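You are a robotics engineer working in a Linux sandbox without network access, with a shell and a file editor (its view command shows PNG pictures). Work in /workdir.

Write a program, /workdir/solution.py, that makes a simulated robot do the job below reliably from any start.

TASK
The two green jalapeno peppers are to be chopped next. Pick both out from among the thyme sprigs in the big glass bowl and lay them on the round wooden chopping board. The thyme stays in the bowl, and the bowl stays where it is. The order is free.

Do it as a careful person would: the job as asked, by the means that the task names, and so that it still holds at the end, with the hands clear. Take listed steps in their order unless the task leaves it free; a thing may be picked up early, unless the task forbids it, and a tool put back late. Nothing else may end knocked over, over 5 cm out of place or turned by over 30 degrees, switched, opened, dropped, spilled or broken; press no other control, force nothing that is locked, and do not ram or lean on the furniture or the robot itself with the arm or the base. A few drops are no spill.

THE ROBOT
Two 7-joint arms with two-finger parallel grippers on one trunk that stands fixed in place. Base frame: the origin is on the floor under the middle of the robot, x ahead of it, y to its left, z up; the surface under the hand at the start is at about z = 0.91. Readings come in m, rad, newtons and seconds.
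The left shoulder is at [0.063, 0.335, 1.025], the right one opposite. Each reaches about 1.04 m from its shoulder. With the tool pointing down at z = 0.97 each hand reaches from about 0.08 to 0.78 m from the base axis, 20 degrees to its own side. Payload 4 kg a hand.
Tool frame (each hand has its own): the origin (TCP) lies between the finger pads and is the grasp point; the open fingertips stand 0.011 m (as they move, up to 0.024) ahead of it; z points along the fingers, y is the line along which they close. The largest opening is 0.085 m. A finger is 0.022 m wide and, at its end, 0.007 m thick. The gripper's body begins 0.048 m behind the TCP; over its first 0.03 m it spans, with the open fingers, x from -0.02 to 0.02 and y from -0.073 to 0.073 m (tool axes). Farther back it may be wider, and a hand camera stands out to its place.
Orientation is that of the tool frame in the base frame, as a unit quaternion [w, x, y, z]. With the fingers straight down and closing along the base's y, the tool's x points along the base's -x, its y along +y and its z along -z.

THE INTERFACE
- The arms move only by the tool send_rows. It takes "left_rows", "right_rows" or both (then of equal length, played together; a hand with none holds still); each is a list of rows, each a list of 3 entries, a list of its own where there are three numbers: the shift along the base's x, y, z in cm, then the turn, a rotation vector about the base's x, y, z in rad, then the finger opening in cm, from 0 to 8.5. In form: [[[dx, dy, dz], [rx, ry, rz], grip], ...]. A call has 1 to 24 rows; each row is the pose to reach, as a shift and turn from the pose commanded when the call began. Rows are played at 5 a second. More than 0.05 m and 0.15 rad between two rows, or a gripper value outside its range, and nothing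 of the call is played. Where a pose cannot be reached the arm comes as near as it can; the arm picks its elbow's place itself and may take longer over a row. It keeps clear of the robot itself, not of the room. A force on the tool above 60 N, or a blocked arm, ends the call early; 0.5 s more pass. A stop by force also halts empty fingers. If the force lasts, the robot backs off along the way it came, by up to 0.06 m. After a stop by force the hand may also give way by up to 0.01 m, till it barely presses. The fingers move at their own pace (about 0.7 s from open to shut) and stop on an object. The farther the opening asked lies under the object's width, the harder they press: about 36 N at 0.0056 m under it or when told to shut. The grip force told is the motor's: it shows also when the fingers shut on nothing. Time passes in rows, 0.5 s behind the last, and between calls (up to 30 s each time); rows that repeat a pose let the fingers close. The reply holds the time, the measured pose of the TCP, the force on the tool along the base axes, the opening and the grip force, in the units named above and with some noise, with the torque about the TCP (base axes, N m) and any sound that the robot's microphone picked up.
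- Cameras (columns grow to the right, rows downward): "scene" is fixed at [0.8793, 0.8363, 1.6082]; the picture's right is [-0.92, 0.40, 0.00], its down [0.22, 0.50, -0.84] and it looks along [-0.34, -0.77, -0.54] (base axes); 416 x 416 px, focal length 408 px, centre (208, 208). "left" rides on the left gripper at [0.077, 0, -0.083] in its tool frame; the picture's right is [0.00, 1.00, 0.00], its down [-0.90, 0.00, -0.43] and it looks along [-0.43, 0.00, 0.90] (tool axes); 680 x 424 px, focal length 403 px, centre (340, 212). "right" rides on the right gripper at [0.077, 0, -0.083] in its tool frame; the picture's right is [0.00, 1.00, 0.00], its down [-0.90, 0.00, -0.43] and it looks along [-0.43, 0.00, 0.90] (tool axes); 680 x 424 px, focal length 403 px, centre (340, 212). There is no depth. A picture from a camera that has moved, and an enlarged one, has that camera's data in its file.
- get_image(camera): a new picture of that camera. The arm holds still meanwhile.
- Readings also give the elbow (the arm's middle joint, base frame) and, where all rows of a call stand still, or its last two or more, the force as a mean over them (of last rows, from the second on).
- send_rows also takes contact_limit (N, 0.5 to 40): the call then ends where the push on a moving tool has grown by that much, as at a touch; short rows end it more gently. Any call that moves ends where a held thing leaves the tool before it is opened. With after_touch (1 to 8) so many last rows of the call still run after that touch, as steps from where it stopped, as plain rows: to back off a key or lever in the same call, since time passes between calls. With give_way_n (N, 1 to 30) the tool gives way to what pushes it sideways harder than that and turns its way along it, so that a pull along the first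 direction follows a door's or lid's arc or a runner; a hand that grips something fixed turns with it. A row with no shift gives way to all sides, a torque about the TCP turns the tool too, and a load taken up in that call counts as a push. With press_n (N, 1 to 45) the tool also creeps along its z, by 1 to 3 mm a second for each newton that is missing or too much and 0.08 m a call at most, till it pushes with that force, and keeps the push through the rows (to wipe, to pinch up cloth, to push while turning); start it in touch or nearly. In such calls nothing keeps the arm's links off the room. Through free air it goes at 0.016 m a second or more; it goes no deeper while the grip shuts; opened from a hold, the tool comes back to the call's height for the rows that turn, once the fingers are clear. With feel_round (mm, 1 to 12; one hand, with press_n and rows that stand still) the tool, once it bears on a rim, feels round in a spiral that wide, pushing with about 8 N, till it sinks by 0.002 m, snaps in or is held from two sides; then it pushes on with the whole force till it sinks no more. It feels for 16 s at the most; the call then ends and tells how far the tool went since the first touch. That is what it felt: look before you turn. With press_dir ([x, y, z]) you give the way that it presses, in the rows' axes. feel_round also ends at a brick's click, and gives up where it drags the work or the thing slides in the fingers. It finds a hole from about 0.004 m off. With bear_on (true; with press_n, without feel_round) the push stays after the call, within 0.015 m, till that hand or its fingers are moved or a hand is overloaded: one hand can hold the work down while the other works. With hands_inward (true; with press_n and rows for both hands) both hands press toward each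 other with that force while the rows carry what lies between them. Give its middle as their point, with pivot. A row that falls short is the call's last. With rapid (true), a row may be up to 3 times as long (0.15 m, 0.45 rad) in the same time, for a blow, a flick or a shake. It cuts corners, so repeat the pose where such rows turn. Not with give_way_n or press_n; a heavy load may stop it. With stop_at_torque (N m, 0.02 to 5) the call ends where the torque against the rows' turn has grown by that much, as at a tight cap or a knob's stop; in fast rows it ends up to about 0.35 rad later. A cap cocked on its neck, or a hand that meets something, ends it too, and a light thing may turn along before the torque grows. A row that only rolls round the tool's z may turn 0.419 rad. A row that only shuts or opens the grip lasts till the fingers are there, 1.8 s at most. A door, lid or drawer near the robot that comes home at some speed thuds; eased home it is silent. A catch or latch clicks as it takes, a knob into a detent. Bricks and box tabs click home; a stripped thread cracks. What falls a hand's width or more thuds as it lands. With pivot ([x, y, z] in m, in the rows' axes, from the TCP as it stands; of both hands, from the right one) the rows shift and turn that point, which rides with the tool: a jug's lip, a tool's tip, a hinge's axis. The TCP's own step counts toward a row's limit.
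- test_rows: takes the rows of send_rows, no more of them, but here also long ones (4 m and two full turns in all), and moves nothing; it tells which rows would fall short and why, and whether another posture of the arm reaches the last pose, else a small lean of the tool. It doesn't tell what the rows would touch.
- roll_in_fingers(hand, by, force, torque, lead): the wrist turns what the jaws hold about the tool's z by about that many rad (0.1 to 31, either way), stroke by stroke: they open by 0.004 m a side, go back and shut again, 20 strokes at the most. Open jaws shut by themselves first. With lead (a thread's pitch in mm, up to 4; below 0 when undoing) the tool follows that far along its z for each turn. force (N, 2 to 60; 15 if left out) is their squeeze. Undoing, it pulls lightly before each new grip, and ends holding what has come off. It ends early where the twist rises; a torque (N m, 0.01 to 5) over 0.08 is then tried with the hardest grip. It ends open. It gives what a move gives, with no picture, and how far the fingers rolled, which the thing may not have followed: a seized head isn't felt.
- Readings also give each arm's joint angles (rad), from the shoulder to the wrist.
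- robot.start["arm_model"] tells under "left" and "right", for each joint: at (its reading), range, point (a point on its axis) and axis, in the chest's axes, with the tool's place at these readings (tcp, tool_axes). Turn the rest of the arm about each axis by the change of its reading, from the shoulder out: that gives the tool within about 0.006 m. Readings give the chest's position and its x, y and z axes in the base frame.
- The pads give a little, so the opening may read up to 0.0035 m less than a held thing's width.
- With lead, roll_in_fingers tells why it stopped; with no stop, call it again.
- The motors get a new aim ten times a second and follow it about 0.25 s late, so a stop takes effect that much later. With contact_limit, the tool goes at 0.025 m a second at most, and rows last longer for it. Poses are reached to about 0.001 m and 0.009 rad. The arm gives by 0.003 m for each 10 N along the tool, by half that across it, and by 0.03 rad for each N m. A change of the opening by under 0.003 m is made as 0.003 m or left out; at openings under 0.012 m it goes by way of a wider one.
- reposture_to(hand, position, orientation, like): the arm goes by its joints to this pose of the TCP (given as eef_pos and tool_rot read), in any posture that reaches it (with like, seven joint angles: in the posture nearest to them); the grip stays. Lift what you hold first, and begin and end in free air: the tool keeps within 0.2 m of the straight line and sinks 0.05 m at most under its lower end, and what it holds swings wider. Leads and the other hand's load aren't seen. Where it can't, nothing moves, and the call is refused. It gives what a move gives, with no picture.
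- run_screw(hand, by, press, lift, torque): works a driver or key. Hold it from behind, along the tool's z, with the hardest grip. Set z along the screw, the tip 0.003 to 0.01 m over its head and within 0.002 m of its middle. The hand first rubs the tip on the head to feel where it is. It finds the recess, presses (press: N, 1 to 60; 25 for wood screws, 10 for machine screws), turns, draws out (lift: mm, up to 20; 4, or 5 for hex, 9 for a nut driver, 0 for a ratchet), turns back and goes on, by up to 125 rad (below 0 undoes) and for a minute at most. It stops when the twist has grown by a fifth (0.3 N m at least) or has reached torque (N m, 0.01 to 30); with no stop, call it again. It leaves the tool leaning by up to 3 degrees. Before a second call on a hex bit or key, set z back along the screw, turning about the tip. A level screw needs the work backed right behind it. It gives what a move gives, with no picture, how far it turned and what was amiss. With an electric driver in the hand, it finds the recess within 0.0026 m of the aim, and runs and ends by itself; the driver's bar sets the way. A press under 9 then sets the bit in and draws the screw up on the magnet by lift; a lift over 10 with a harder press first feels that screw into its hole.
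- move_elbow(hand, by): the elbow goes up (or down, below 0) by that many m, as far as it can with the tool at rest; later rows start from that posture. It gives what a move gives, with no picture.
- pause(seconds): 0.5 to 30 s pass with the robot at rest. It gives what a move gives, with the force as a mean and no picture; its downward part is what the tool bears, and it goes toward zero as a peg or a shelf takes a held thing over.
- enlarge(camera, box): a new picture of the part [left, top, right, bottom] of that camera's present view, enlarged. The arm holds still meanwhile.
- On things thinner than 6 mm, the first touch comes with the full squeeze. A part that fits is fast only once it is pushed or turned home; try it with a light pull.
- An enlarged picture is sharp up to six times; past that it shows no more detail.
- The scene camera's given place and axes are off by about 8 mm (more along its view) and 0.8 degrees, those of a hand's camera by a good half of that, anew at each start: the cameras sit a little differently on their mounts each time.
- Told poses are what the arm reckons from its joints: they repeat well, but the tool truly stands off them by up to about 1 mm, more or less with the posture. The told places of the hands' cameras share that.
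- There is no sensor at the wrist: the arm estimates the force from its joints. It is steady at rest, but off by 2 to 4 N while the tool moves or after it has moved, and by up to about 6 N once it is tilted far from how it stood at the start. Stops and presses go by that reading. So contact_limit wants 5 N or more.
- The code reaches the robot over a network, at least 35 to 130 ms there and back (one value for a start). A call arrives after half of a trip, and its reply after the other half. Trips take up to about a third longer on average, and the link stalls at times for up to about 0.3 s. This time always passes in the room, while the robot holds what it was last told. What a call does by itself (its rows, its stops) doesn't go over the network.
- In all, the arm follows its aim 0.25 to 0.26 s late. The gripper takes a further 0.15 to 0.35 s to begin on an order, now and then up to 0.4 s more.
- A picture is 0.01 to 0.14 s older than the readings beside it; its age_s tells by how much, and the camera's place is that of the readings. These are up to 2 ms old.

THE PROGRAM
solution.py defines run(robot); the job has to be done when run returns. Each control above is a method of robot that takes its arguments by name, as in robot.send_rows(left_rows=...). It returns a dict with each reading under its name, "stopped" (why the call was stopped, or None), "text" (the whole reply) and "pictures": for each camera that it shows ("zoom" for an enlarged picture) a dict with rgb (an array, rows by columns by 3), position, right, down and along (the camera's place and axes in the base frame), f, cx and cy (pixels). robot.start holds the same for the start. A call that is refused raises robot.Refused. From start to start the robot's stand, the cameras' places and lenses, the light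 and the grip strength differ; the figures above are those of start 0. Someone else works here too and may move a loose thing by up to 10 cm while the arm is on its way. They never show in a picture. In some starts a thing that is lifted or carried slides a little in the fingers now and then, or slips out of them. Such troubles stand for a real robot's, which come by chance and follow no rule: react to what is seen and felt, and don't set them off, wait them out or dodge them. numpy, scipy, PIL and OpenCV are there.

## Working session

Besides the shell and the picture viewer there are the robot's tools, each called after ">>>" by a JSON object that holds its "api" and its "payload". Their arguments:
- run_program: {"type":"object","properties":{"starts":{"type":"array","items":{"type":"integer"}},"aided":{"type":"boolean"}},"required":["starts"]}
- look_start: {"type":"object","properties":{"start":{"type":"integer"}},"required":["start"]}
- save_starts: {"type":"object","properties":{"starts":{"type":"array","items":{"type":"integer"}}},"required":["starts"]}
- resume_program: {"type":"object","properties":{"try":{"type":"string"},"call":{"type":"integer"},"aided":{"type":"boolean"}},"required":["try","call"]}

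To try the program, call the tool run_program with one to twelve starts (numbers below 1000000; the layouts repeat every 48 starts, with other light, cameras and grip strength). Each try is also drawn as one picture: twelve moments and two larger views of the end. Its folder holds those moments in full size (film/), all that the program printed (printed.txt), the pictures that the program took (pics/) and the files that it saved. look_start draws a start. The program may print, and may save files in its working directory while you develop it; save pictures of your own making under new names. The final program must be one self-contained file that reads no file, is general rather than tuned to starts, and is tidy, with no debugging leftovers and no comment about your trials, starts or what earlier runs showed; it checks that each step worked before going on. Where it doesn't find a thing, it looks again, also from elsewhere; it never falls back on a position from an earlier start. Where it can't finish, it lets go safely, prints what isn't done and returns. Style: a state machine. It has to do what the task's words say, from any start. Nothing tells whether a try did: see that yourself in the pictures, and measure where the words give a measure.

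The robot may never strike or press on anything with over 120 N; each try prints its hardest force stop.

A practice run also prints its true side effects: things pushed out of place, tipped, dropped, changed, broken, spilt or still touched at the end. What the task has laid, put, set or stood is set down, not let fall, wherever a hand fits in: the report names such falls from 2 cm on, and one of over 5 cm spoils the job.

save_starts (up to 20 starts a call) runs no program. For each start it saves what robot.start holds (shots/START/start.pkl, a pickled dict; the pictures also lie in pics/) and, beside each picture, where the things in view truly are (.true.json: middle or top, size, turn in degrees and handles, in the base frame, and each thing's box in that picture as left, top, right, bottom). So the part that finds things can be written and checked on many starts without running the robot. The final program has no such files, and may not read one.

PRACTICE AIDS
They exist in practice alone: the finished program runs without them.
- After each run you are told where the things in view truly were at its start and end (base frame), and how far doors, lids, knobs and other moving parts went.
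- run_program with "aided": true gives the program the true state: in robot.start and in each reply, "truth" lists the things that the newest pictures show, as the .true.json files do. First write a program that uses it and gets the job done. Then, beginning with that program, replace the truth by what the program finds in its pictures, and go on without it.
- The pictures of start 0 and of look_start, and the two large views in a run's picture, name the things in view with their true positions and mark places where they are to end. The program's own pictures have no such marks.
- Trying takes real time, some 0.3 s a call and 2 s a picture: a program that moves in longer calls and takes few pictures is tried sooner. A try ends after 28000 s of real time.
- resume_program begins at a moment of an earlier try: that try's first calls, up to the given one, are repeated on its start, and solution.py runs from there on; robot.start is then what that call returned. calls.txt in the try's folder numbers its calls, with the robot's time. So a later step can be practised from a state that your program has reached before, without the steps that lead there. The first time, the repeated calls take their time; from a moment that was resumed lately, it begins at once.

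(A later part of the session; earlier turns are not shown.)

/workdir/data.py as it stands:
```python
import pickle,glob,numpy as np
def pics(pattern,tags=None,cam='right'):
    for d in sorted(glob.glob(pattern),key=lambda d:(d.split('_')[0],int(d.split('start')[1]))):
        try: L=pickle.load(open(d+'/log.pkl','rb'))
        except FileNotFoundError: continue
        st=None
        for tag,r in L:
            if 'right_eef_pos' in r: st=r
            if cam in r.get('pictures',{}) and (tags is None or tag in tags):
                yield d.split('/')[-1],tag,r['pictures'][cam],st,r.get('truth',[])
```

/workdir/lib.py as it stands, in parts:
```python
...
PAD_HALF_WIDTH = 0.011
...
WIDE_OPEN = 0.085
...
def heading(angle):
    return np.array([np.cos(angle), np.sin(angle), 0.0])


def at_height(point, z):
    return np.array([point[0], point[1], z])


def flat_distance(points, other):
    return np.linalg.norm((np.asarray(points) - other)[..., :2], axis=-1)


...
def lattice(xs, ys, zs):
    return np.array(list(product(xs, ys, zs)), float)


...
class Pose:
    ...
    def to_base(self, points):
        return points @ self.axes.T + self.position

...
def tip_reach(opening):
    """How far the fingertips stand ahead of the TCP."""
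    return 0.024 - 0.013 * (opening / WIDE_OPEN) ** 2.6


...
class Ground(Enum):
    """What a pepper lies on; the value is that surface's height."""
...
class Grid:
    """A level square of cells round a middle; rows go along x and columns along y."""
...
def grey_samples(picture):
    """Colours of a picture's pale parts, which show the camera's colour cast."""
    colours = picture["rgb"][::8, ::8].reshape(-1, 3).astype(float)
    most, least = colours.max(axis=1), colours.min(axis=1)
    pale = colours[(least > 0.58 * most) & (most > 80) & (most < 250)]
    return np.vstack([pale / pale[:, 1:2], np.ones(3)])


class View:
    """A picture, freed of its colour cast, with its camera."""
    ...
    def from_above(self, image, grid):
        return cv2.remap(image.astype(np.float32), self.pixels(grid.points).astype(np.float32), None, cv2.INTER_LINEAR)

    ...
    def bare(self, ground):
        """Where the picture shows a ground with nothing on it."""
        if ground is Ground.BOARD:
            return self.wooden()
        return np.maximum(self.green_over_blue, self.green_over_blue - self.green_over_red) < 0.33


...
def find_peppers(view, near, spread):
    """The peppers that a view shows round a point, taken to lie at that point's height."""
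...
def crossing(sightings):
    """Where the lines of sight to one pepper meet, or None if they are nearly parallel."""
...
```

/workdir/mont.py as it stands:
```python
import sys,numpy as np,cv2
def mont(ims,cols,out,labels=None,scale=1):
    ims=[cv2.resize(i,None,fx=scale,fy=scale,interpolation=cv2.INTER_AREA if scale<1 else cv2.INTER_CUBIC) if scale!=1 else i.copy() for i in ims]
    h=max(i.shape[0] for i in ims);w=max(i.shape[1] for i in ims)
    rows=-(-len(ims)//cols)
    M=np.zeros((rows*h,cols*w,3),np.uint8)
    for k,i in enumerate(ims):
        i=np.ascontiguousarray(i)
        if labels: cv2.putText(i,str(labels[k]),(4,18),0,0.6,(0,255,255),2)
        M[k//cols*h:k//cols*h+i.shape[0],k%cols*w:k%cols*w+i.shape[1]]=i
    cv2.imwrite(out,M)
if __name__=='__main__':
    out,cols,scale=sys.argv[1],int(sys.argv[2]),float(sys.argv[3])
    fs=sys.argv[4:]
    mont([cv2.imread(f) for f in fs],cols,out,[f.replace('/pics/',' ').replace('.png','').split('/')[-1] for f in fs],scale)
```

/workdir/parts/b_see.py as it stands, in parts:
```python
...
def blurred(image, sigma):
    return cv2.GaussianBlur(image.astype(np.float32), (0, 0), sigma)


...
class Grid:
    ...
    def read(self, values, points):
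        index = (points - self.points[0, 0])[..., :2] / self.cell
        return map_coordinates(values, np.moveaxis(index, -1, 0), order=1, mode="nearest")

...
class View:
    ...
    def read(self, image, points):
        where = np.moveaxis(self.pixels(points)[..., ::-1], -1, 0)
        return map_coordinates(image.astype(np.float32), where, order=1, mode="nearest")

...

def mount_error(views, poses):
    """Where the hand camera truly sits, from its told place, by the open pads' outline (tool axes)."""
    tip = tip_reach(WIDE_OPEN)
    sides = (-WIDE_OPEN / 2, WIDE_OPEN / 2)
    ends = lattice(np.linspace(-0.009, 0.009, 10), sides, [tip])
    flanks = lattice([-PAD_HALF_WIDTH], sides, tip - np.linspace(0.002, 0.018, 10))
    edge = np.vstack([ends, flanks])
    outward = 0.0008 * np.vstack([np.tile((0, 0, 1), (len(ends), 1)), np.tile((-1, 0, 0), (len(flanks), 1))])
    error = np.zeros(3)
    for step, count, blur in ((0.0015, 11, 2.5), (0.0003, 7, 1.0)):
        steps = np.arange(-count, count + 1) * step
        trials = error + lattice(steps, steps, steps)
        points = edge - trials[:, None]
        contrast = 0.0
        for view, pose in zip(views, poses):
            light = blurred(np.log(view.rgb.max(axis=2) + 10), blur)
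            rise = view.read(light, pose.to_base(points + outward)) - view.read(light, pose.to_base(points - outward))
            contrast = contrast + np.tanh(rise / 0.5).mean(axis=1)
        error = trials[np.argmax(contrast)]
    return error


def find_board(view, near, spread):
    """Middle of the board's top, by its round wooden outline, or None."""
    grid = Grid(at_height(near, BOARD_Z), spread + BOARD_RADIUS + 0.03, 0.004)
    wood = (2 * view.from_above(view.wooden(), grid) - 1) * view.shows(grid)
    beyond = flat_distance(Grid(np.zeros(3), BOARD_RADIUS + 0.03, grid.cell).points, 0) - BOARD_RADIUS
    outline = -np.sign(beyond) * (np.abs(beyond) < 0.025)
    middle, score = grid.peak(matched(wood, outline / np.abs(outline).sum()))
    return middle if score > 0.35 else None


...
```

View /workdir/v/a.png

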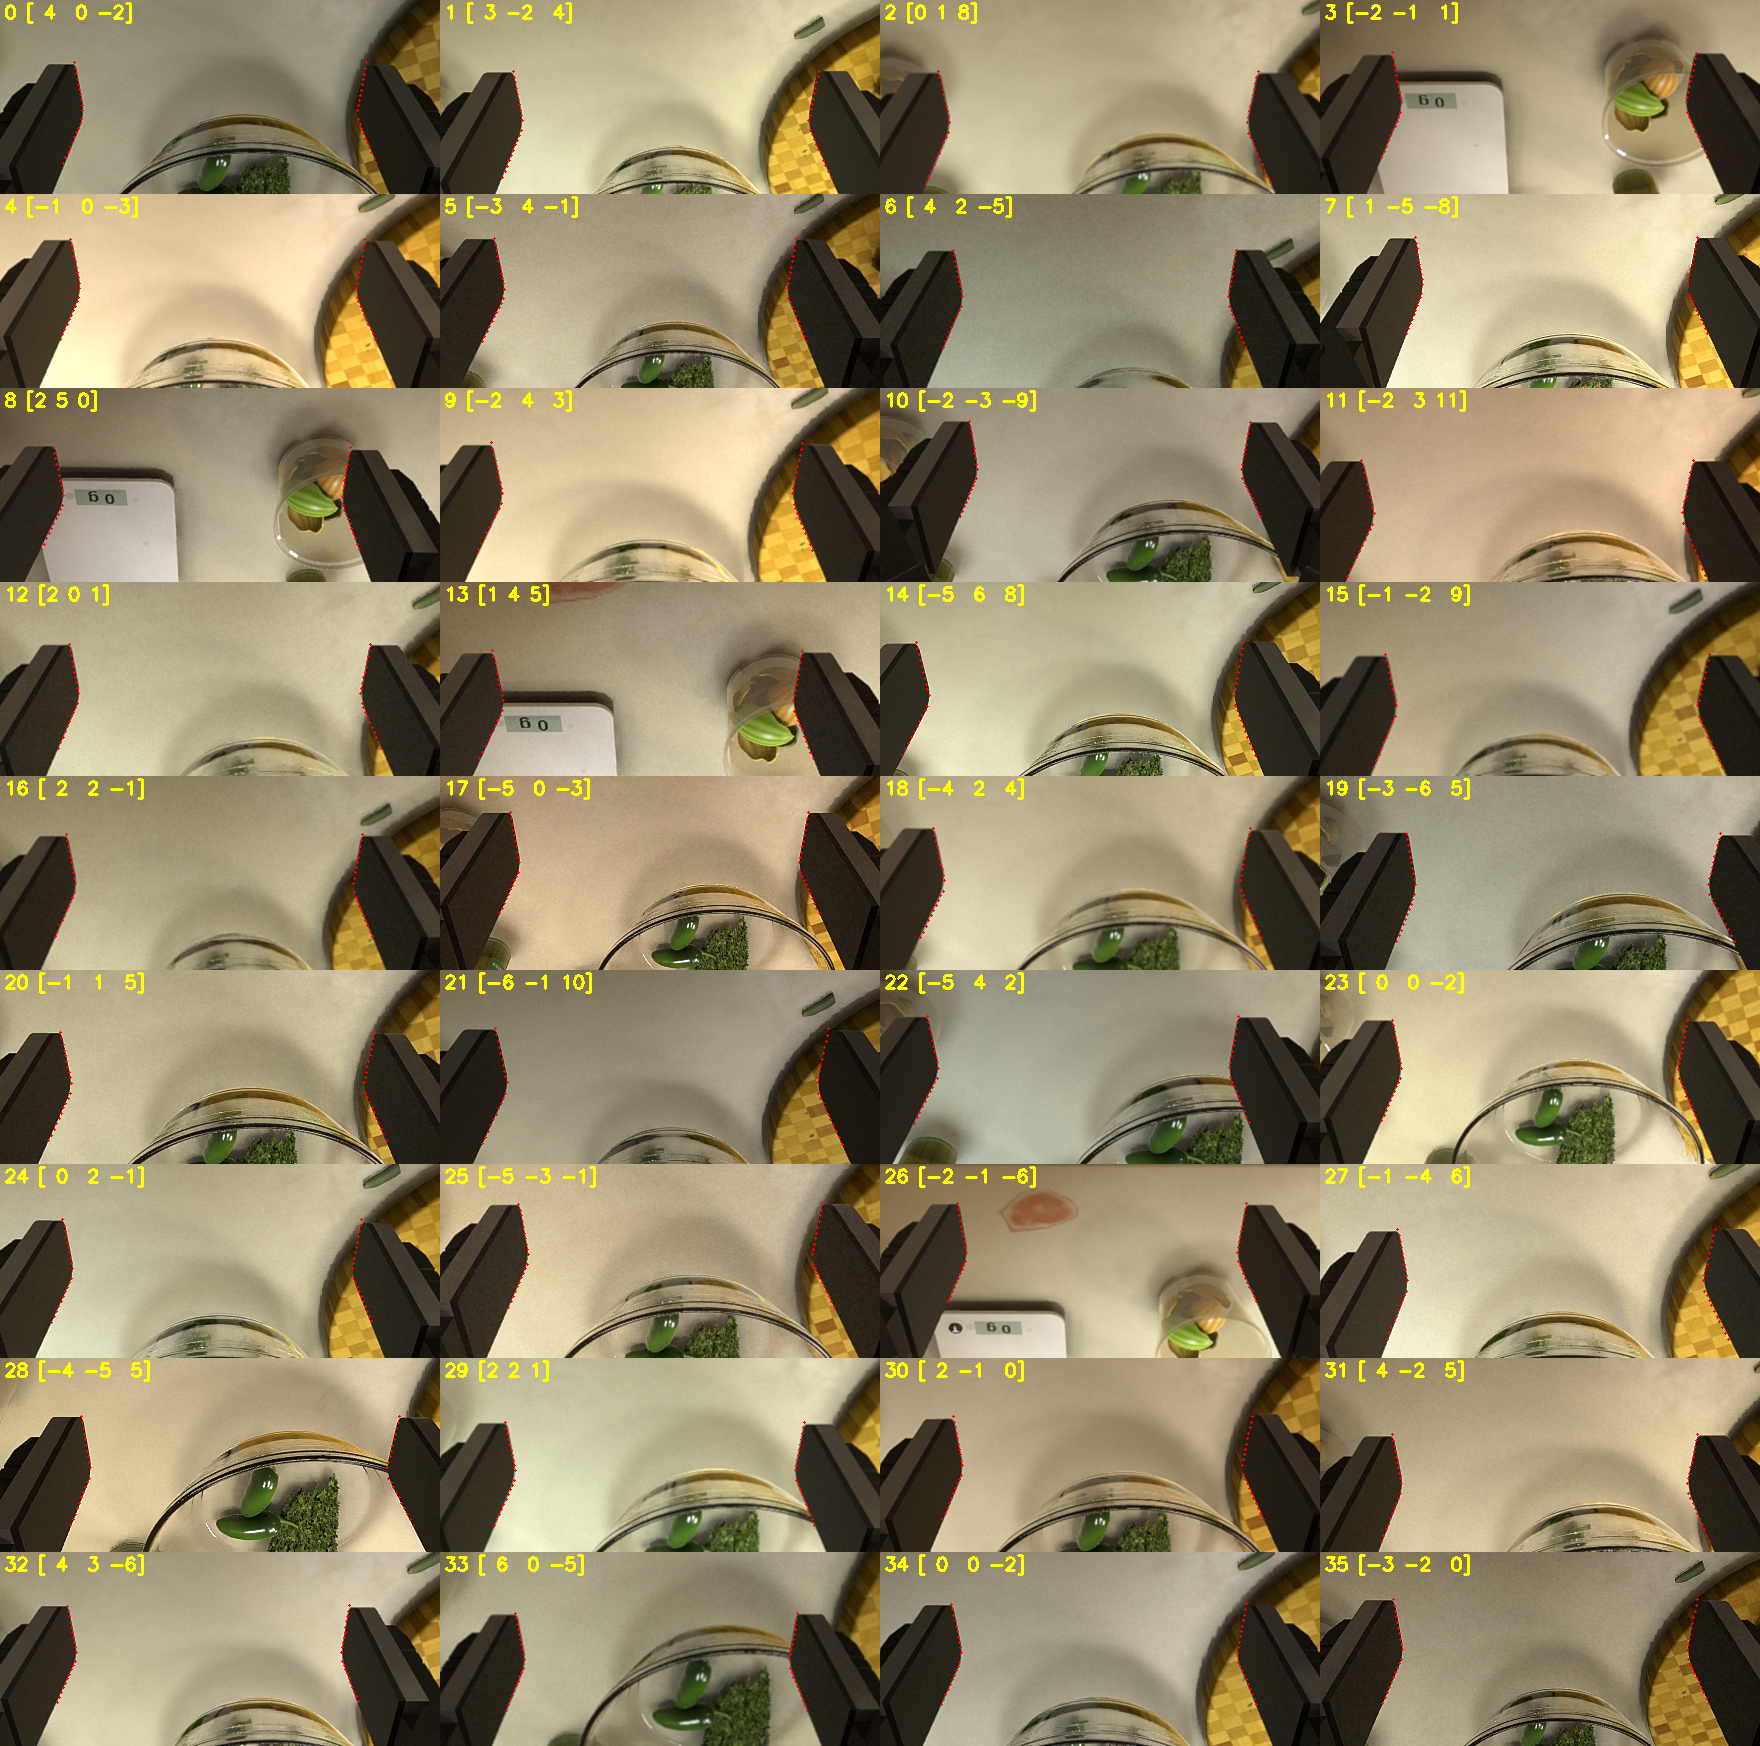

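```bash
cd /workdir && python - <<'E'
s=open('parts/b_see.py').read()
a=s.index("def mount_error");b=s.index("def find_board")
s=s[:a]+'''def mount_error(views, poses):
    """How far the hand camera sits from its told place, in tool axes, by the open pads' outline."""
    tip, sides = tip_reach(WIDE_OPEN), (-WIDE_OPEN / 2, WIDE_OPEN / 2)
    edge = np.vstack([lattice(np.linspace(-0.009, 0.009, 10), sides, [tip]),
                      lattice([-PAD_HALF_WIDTH], sides, tip - np.linspace(0.002, 0.018, 10))])
    error = np.zeros(3)
    for step, count, blur in ((0.0015, 11, 2.5), (0.0004, 6, 1.0)):
        steps = np.arange(-count, count + 1) * step
        trials = error + lattice(steps, steps, steps)
        points, to_gap = edge - trials[:, None], np.sign(edge) * (0, -step, 0)
        score = -100 * np.square(trials).sum(axis=1)
        for view, pose in zip(views, poses):
            light = blurred(np.log(view.rgb.max(axis=2) + 10), blur)
            rise = view.read(light, pose.to_base(points + to_gap)) - view.read(light, pose.to_base(points - to_gap))
            score += np.tanh(rise / 0.5).mean(axis=1)
        error = trials[np.argmax(score)]
    return error


'''+s[b:]
open('parts/b_see.py','w').write(s)
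E
cat parts/a_head.py parts/b_see.py > lib.py && python t5.py && python - <<'E'
import pickle,glob
seen=set()
for f in glob.glob('/workdir/runs/*/log.pkl'):
    for tag,r in pickle.load(open(f,'rb')):
        for k,v in r.items():
            if not k.startswith(('left_','right_','chest')) and k not in('t','text','truth','pictures','arm_model') and v is not None:
                key=(k,str(v)[-25:] if k=='stopped' else '')
                if key not in seen: seen.add(key);print(f,tag,k,':',str(v)[:400])
E
```

```text
004_start0 mount [ 4.1 -0.8 -1.5] [ 3.8  0.  -1.4] [ 4.2  0.4 -1.5] [ 4.1 -0.8 -1.9] [ 4.1 -1.1 -2.3]
004_start1 mount [ 2.6 -1.9  3.3] [ 2.6 -1.5  3.3] [ 2.6 -1.9  3.8] [ 2.6 -1.9  2.9] [ 2.2 -1.5  3. ]
004_start2 mount [0.  0.4 7.5] [0.3 0.4 7.5] [-0.1  1.1  7.5] [-0.4 -0.4  6.7] [-0.4  0.   7.5]
004_start3 mount [-1.2 -1.1  0.4] [-1.5 -1.1  0.7] [-1.5 -1.1  0.3] [-1.2 -1.1  0.4] [-0.9 -0.8  0.7]
004_start4 mount [-1.1  0.4 -3.8] [-0.8  0.  -3. ] [-1.2  1.1 -3. ] [-1.1  0.4 -3.1] [-1.1  0.8 -3.4]
004_start5 mount [-3.   4.1 -0.8] [-2.6  4.1 -0.8] [-3.   4.1 -0.8] [-3.4  3.4  0. ] [-3.4  4.1 -0.8]
004_start6 mount [ 4.1  1.5 -5.7] [ 4.1  1.9 -5.7] [ 4.1  1.9 -5.3] [ 4.5  1.1 -5.7] [ 4.5  1.5 -5.7]
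004_start7 mount [ 1.5 -4.9 -7.5] [ 1.1 -4.9 -7.2] [ 1.5 -4.9 -7.9] [ 1.5 -5.3 -7.2] [ 1.5 -5.2 -7.1]
004_start8 mount [ 1.1  5.2 -0.8] [ 1.1  4.9 -0.5] [ 1.4  5.6 -0.8] [ 1.4  5.6 -0.7] [ 1.1  4.9 -0.8]
004_start9 mount [-2.3  2.6  3.4] [-1.9  4.1  2.9] [-2.2  3.4  2.6] [-1.9  2.2  3.7] [-2.3  2.3  3. ]
004_start10 mount [-1.2 -3.  -9. ] [-1.5 -2.6 -9.1] [-1.2 -3.  -9.4] [-0.8 -3.4 -8.7] [-1.1 -3.7 -9. ]
004_start11 mount [-3.   2.6 10.5] [-2.3  3.4 10.8] [-2.7  4.5 10.5] [-2.6  2.6 10.1] [-3.   2.3 10.8]
/workdir/runs/004_start3/log.pkl turn right hand out of reach, approached as far as the arm can : row 8 (row 8: joint 6, 7 at its end (1 is at the shoulder); short by 0.023 m and 0.087 rad)
/workdir/runs/004_start3/log.pkl turn right joints allow a turn about the tool's z of : [0.0, -6.283]
/workdir/runs/004_start3/log.pkl board taken : 
/workdir/runs/004_start11/log.pkl down stopped : stopped in row 1 (right hand): the force on the tool changed by as much as was asked; the commanded pose now lies on the row's line, as far along as the tool got
/workdir/runs/004_start11/log.pkl down stopped in row 1 (right hand) : the force on the tool changed by as much as was asked; the commanded pose now lies on the row's line, as far along as the tool got
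/workdir/runs/004_start11/log.pkl touch stopped in row 6 (right hand) : the force on the tool changed by as much as was asked; the commanded pose now lies on the row's line, as far along as the tool got
/workdir/runs/004_start11/log.pkl set stopped in row 15 (right hand) : the force on the tool changed by as much as was asked; the commanded pose now lies on the row's line, as far along as the tool got
/workdir/runs/004_start5/log.pkl set stopped in row 13 (right hand) : the force on the tool changed by as much as was asked; the commanded pose now lies on the row's line, as far along as the tool got
/workdir/runs/004_start5/log.pkl set stopped in row 14 (right hand) : the force on the tool changed by as much as was asked; the commanded pose now lies on the row's line, as far along as the tool got
/workdir/runs/004_start1/log.pkl touch stopped in row 7 (right hand) : the force on the tool changed by as much as was asked; the commanded pose now lies on the row's line, as far along as the tool got
/workdir/runs/004_start4/log.pkl set stopped in row 12 (right hand) : the force on the tool changed by as much as was asked; the commanded pose now lies on the row's line, as far along as the tool got
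/workdir/runs/004_start2/log.pkl set stopped in row 8 (right hand) : the force on the tool changed by as much as was asked; the commanded pose now lies on the row's line, as far along as the tool gotTraceback (most recent call last):
  File "<stdin>", line 4, in <module>
ValueError: too many values to unpack (expected 2)
```

```bash
cd /workdir && cat > t6.py <<'E'
import numpy as np,cv2,time,itertools
from lib import *
from data import pics
from mont import mont
def pose(st):
    q=st['right_tool_rot'];return Pose(np.array(st['right_eef_pos']),Rotation.from_quat([*q[1:],q[0]]).as_matrix())
ims=[];lab=[];ims2=[]
for run,grp in itertools.groupby(pics('runs/004_start*'),key=lambda x:x[0]):
    G=list(grp)
    if len(G)<8: continue
    greys=np.vstack([grey_samples(g[2]) for g in G[:4]])
    e=mount_error([View(G[0][2],greys)],[pose(G[0][3])])
    out=[]
    for i,(_,tag,p,st,T) in enumerate(G):
        if tag!='bowlA':continue
        vs=[View(g[2],greys,pose(g[3]).axes@e) for g in G[i:i+3]]
        for t in T:
            if 'jala' in t['name'] and t['centre'][2]<0.94:
                y=np.radians(t['yaw']);c=np.array(t['centre'])+0.008*heading(y)
                S=[min(find_peppers(v,c,0.1),key=lambda f:flat_distance(f.middle,c)) for v in vs]
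                out.append([round((crossing(s)[2]-0.93)*1000,1) for s in (S[:2],S)])
    print(run,np.array(out).tolist())
    _,tag,p,st,T=G[2];v=View(p,greys,pose(st).axes@e);c=np.array([t['centre'] for t in T if 'bowl' in t['name']][0]);g=Grid(at_height(c,.93),.11,.0005)
    im=np.clip(v.from_above(v.rgb,g),0,255).astype(np.uint8)[...,::-1].copy();m=(v.from_above(v.bare(Ground.BOWL),g)<.5).astype(np.uint8)
    cv2.drawContours(im,cv2.findContours(m,cv2.RETR_LIST,1)[0],-1,(0,0,255),1);ims.append(im);lab.append(run)
    _,tag,p,st,T=G[-1] if G[-1][1]=='end' else G[1];v=View(p,greys,pose(st).axes@e);c=np.array([t['centre'] for t in T if 'board' in t['name']][0]);g=Grid(at_height(c,.94),.24,.001)
    im=np.clip(v.from_above(v.rgb,g),0,255).astype(np.uint8)[...,::-1].copy();m=(v.from_above(v.bare(Ground.BOARD),g)<.5).astype(np.uint8)
    cv2.drawContours(im,cv2.findContours(m,cv2.RETR_LIST,1)[0],-1,(255,0,0),1);ims2.append(im)
mont(ims,4,'v/a.png',lab);mont(ims2,4,'v/b.png',lab)
E
python t6.py
```

```text
004_start0 [[0.8, -0.4], [0.4, 1.6], [-1.0, -1.4], [-1.1, 0.6], [-0.2, -0.5]]
004_start1 [[0.2, 0.6], [1.1, 1.8], [0.6, -0.6]]
004_start2 [[0.3, 0.4], [2.4, 2.1], [2.6, -0.2]]
004_start4 [[-1.8, -3.5], [-1.4, -1.6], [-4.6, -1.2]]
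004_start5 [[-0.7, -0.9], [0.3, 0.8], [-3.8, -4.5]]
004_start6 [[1.6, 0.9], [1.0, 1.1], [-1.6, -0.9]]
004_start7 [[1.9, 2.6], [2.5, 2.3], [1.2, -1.1]]
004_start9 [[-3.7, -1.3], [-2.6, -0.6], [0.2, 3.0]]
004_start10 [[-1.0, 3.3], [-0.4, 5.3]]
004_start11 [[-4.0, -4.0], [-3.3, -3.2], [-3.3, -1.2]]
```

View /workdir/v/a.png

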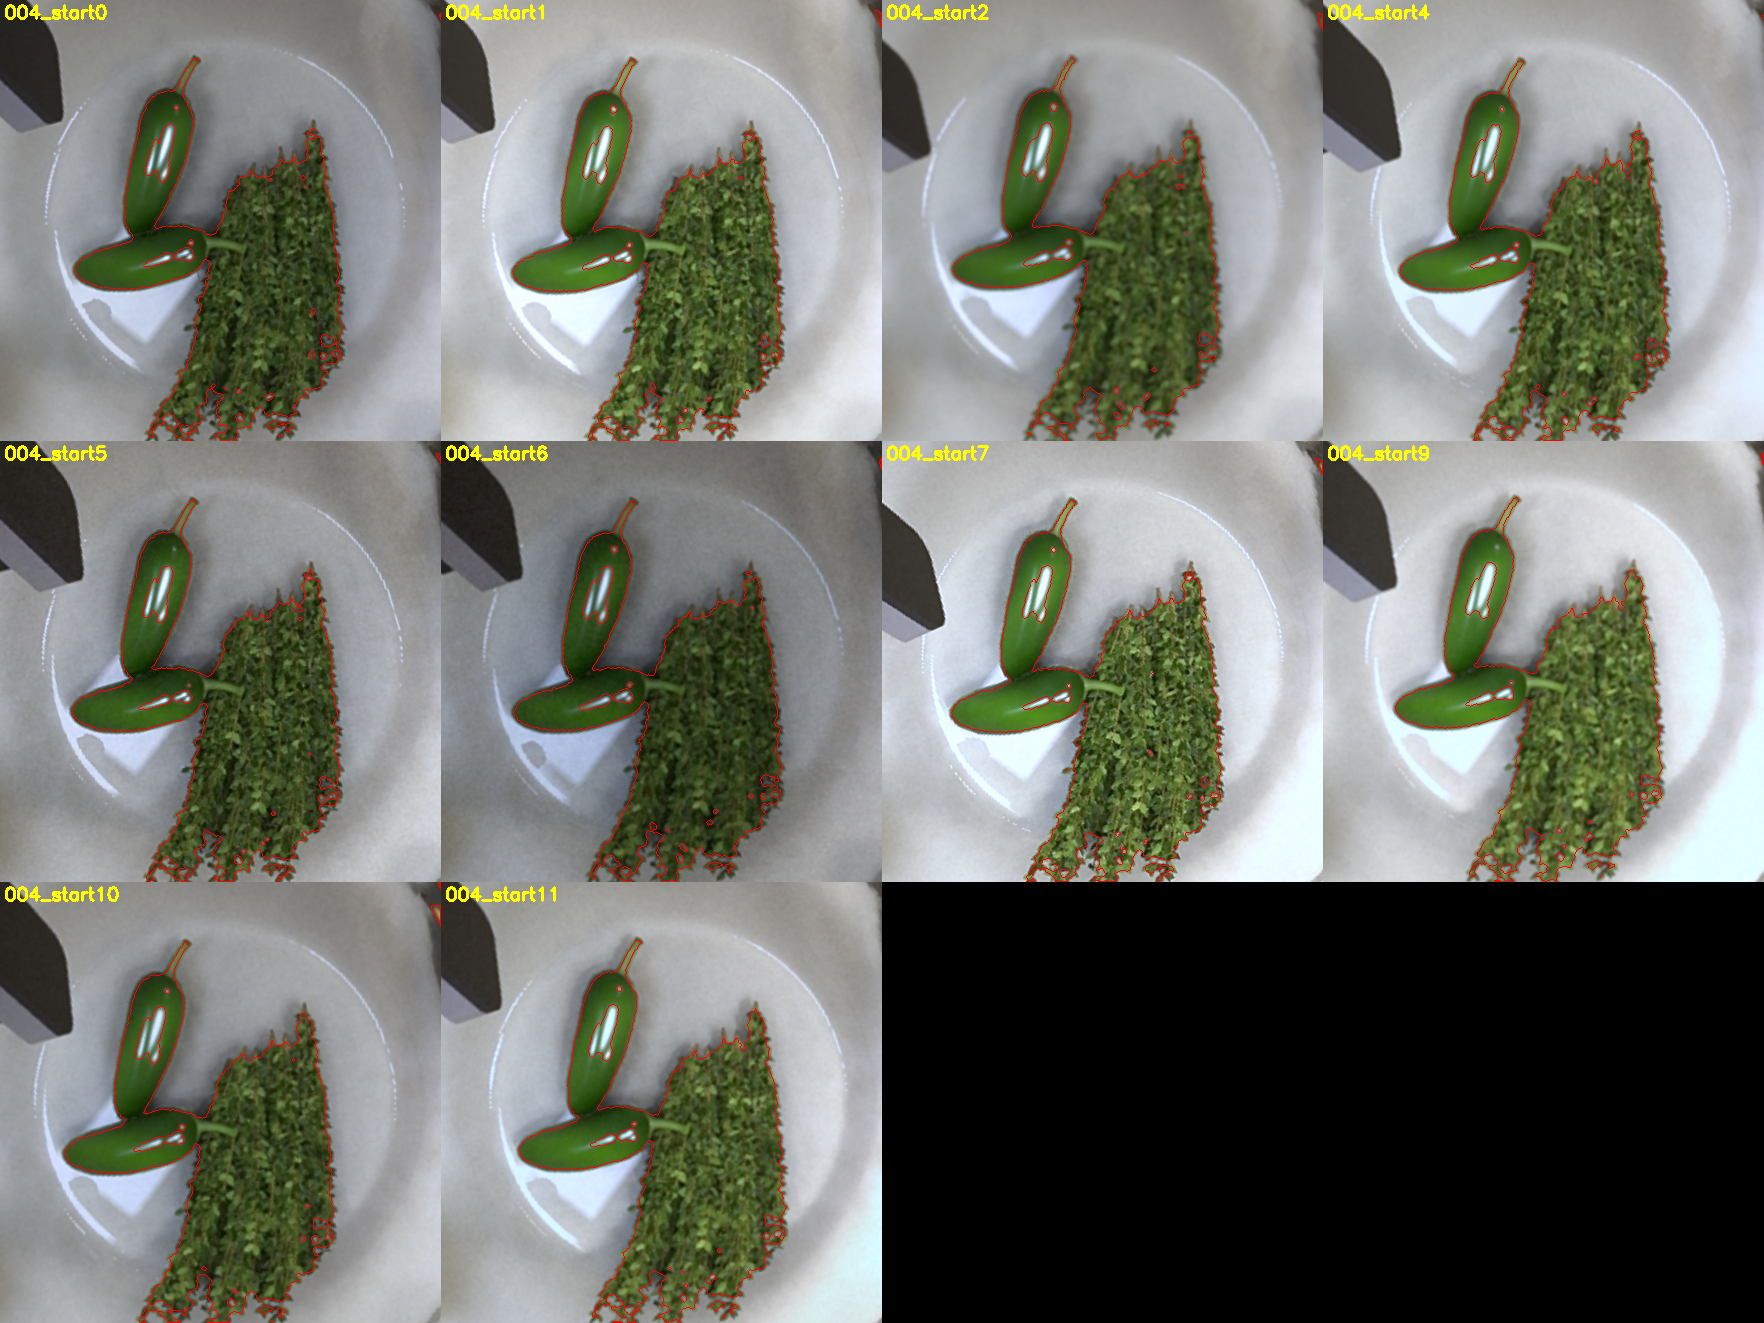

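View /workdir/v/b.png

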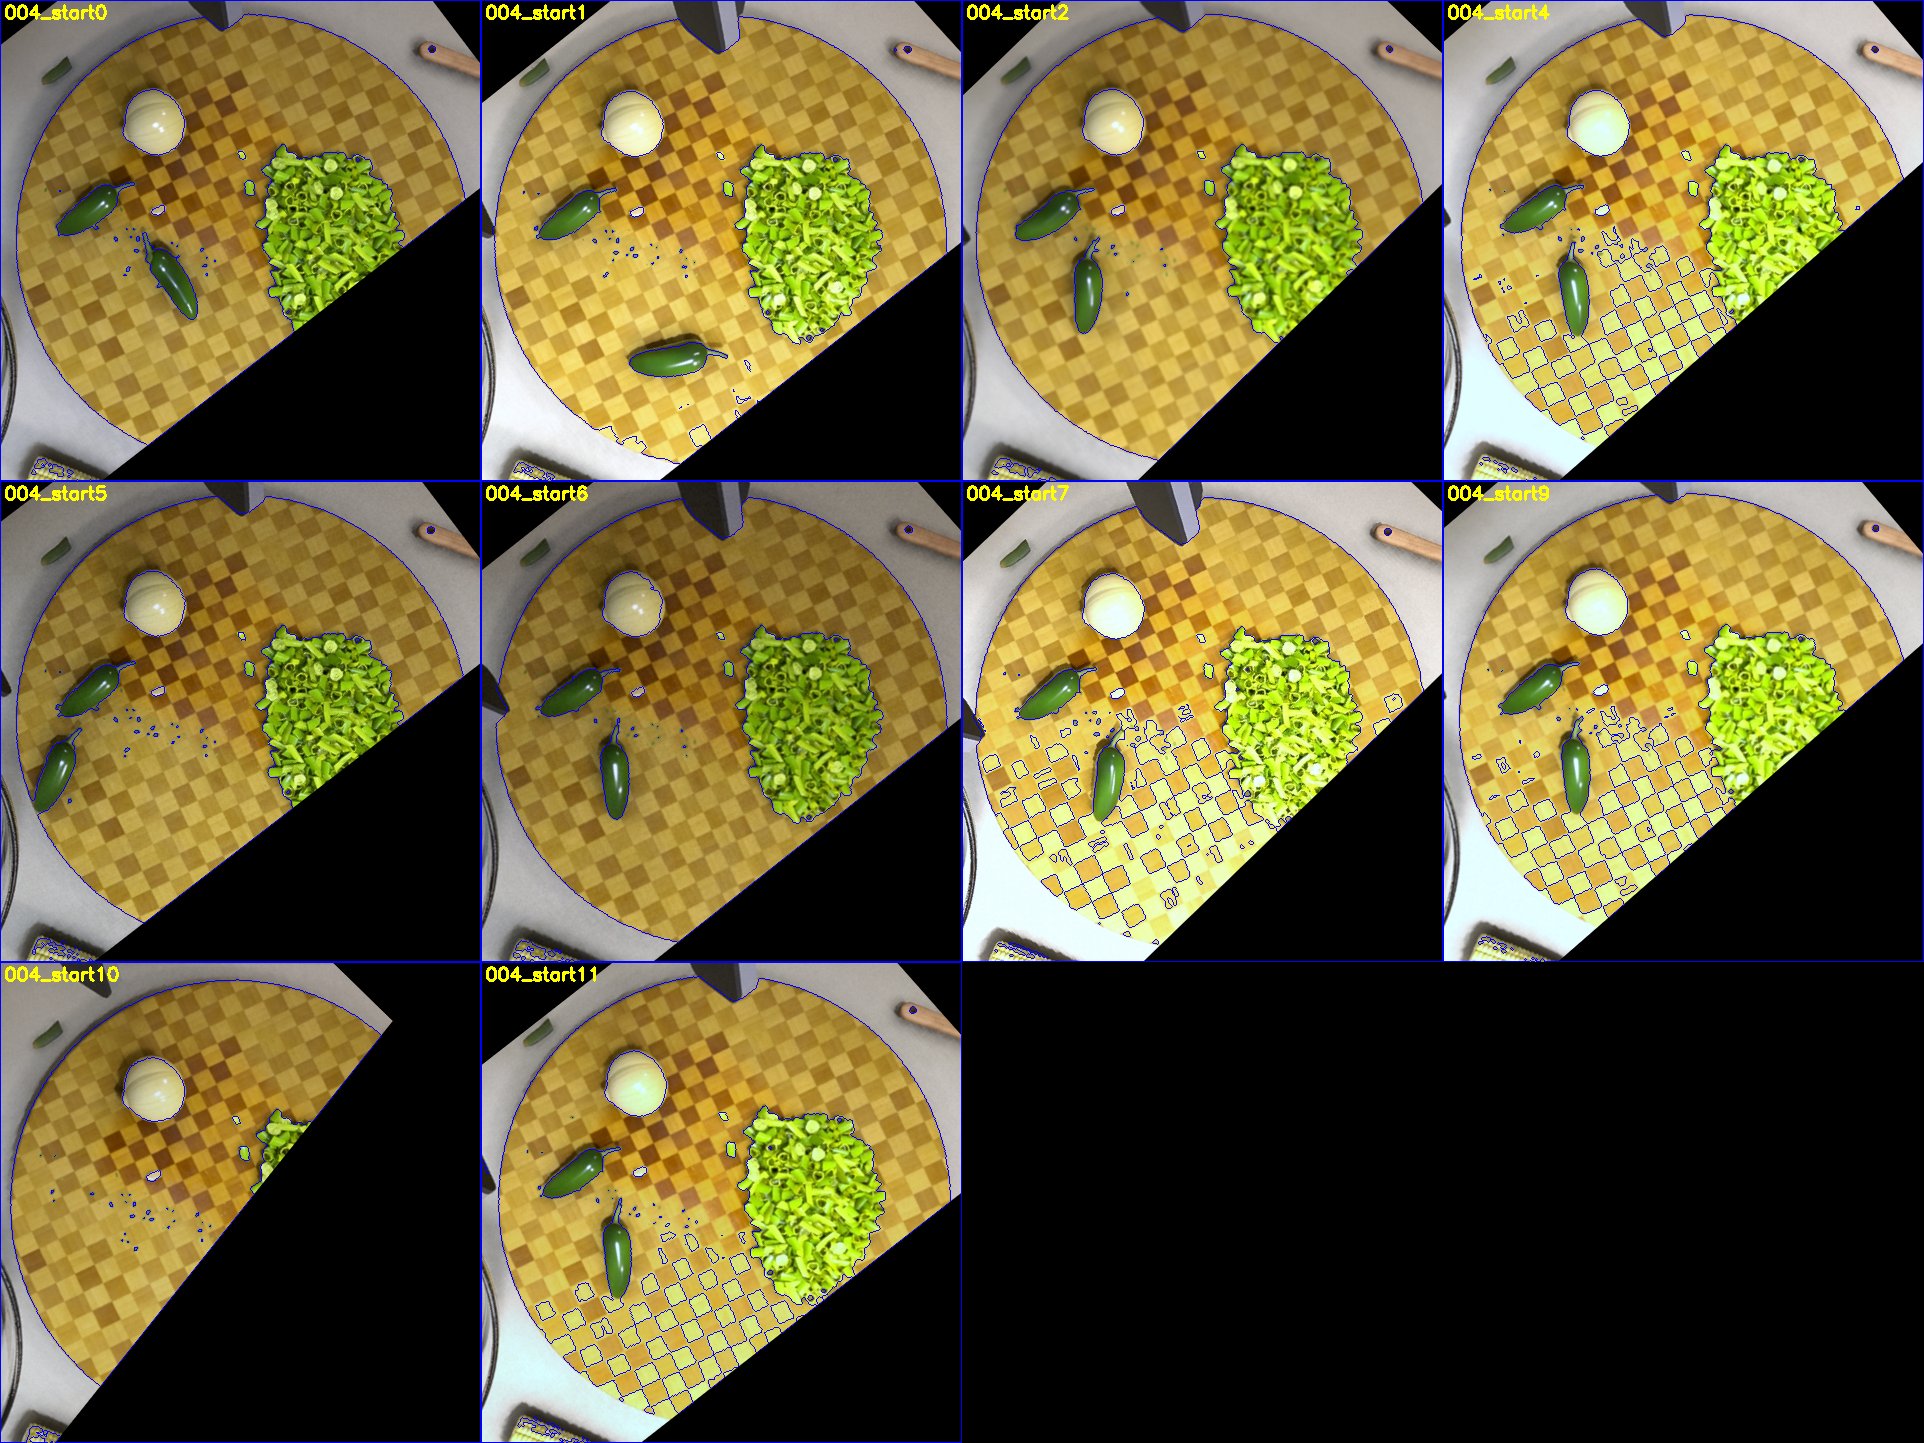

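```bash
cd /workdir && cat > t7.py <<'E'
import numpy as np,cv2,time,itertools
from lib import *
from data import pics
from mont import mont
def pose(st):
    q=st['right_tool_rot'];return Pose(np.array(st['right_eef_pos']),Rotation.from_quat([*q[1:],q[0]]).as_matrix())
ims=[]
for run,grp in itertools.groupby(pics('runs/004_start*'),key=lambda x:x[0]):
    G=list(grp)
    if len(G)<12: continue
    greys=np.vstack([grey_samples(g[2]) for g in G[:4]])
    e=mount_error([View(G[0][2],greys)],[pose(G[0][3])])
    _,tag,p,st,T=G[1];v=View(p,greys,pose(st).axes@e);c=np.array([t['centre'] for t in T if 'board' in t['name']][0])
    print(run,np.round(np.median(greys,axis=0),2),np.round(np.median(grey_samples(G[0][2]),axis=0),2))
    for name,q,h in(('wood',at_height(c+[.14,-.04,0],.94),.05),('onion',c+[-.114,-.087,.055],.016),('garlic',np.array([t['centre'] for t in T if 'garlic chip' in t['name']][0])+[0,.002,0],.003)):
        g=Grid(q,h,.001);raw=v.from_above(blurred(p['rgb'],1),g).reshape(-1,3);gr=v.from_above(v.green_over_red,g);gb=v.from_above(v.green_over_blue,g)
        print('   ',name,np.percentile(raw,[50,98],axis=0).astype(int).tolist(),'g/r',np.round(np.percentile(gr,[2,50,98]),2),'r/b',np.round(np.percentile(gb-gr,[2,50,98]),2),'g/b',np.round(np.percentile(gb,[2,50,98]),2))
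    ims.append(p['rgb'][...,::-1])
mont(ims,3,'v/a.png',None,0.9)
import pickle
print([int(np.percentile(pickle.load(open(f'shots/{s}/start.pkl','rb'))['pictures']['right']['rgb'][200:300,250:450,1],50)) for s in range(36)])
E
python t7.py
```

```text
004_start0 [1.04 1.   0.82] [1.06 1.   0.81]
    wood [[191, 153, 53], [223, 186, 78]] g/r [-0.23 -0.14  0.  ] r/b [0.   0.83 1.14] g/b [0.   0.68 0.94]
    onion [[207, 192, 119], [246, 239, 190]] g/r [-0.06 -0.03  0.01] r/b [0.02 0.3  0.49] g/b [0.04 0.27 0.42]
    garlic [[208, 182, 111], [224, 204, 148]] g/r [-0.13 -0.09 -0.05] r/b [0.16 0.38 0.58] g/b [0.11 0.28 0.45]
004_start1 [1.04 1.   0.8 ] [1.06 1.   0.77]
    wood [[232, 194, 73], [246, 221, 101]] g/r [-0.23 -0.13 -0.06] r/b [0.58 0.83 1.2 ] g/b [0.52 0.7  1.  ]
    onion [[233, 221, 136], [241, 243, 203]] g/r [-0.07 -0.01  0.04] r/b [-0.09  0.26  0.53] g/b [-0.05  0.25  0.46]
    garlic [[234, 211, 124], [240, 225, 157]] g/r [-0.14 -0.06 -0.03] r/b [0.15 0.35 0.6 ] g/b [0.12 0.29 0.49]
004_start2 [1.07 1.   0.8 ] [1.09 1.   0.78]
    wood [[217, 171, 61], [242, 197, 77]] g/r [-0.23 -0.16 -0.13] r/b [0.74 0.91 1.21] g/b [0.62 0.75 1.  ]
    onion [[231, 207, 121], [254, 249, 191]] g/r [-0.07 -0.04  0.04] r/b [-0.01  0.33  0.51] g/b [0.04 0.3  0.45]
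    garlic [[230, 196, 115], [243, 215, 154]] g/r [-0.22 -0.09 -0.05] r/b [0.15 0.38 0.66] g/b [0.1  0.29 0.44]
004_start4 [1.12 1.   0.79] [1.14 1.   0.78]
    wood [[253, 204, 73], [254, 245, 119]] g/r [-0.22  0.    0.08] r/b [0.   0.56 1.12] g/b [0.   0.57 0.93]
    onion [[254, 245, 156], [254, 254, 224]] g/r [-0.04  0.08  0.11] r/b [-0.22  0.13  0.37] g/b [-0.11  0.19  0.37]
    garlic [[253, 237, 146], [254, 249, 188]] g/r [-0.13  0.05  0.09] r/b [-0.06  0.19  0.91] g/b [0.02 0.24 0.78]
004_start5 [1.07 1.   0.83] [1.1  1.   0.81]
    wood [[194, 149, 49], [230, 188, 77]] g/r [-0.22 -0.13  0.  ] r/b [0.   0.84 1.19] g/b [0.   0.7  0.98]
    onion [[213, 191, 119], [246, 234, 187]] g/r [-0.06 -0.03  0.02] r/b [0.02 0.3  0.48] g/b [0.04 0.28 0.43]
    garlic [[214, 184, 113], [226, 202, 150]] g/r [-0.26 -0.07 -0.04] r/b [0.13 0.33 0.79] g/b [0.09 0.26 0.53]
004_start6 [1.02 1.   0.83] [1.04 1.   0.81]
    wood [[197, 162, 59], [220, 186, 75]] g/r [-0.24 -0.17 -0.14] r/b [0.79 0.94 1.23] g/b [0.64 0.76 1.02]
    onion [[199, 185, 110], [237, 232, 183]] g/r [-0.08 -0.05 -0.  ] r/b [0.06 0.37 0.55] g/b [0.05 0.32 0.47]
    garlic [[201, 177, 103], [216, 197, 138]] g/r [-0.16 -0.11 -0.07] r/b [0.24 0.43 0.63] g/b [0.17 0.33 0.49]
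004_start7 [1.07 1.   0.81] [1.08 1.   0.8 ]
    wood [[253, 235, 108], [254, 254, 148]] g/r [-0.21  0.    0.06] r/b [0.23 0.53 1.07] g/b [0.29 0.53 0.9 ]
    onion [[254, 253, 171], [254, 254, 232]] g/r [-0.04  0.06  0.07] r/b [-0.18  0.11  0.46] g/b [-0.12  0.17  0.42]
    garlic [[253, 250, 165], [254, 253, 199]] g/r [-0.05  0.05  0.06] r/b [-0.05  0.14  0.47] g/b [0.01 0.2  0.44]
004_start9 [1.11 1.   0.79] [1.12 1.   0.78]
    wood [[253, 239, 89], [254, 254, 144]] g/r [-0.11  0.04  0.1 ] r/b [0.   0.37 1.  ] g/b [0.   0.46 0.95]
    onion [[254, 254, 188], [254, 254, 243]] g/r [0.01 0.1  0.1 ] r/b [-0.29 -0.03  0.3 ] g/b [-0.19  0.06  0.39]
    garlic [[254, 253, 182], [254, 254, 217]] g/r [-0.21  0.09  0.1 ] r/b [-0.18 -0.    0.68] g/b [-0.09  0.07  0.47]
004_start11 [1.17 1.   0.79] [1.18 1.   0.78]
    wood [[253, 192, 69], [254, 223, 97]] g/r [-0.24 -0.1   0.03] r/b [0.   0.82 1.23] g/b [0.   0.72 1.01]
    onion [[253, 219, 129], [254, 250, 193]] g/r [-0.06  0.01  0.14] r/b [-0.12  0.25  0.48] g/b [0.02 0.27 0.43]
    garlic [[252, 213, 129], [254, 232, 168]] g/r [-0.09 -0.    0.07] r/b [-0.    0.26  0.51] g/b [0.05 0.24 0.4 ]
[134, 179, 161, 133, 199, 153, 122, 197, 129, 195, 145, 162, 165, 139, 176, 153, 139, 156, 168, 149, 170, 127, 145, 188, 173, 170, 126, 182, 170, 185, 152, 156, 164, 145, 154, 126]
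```

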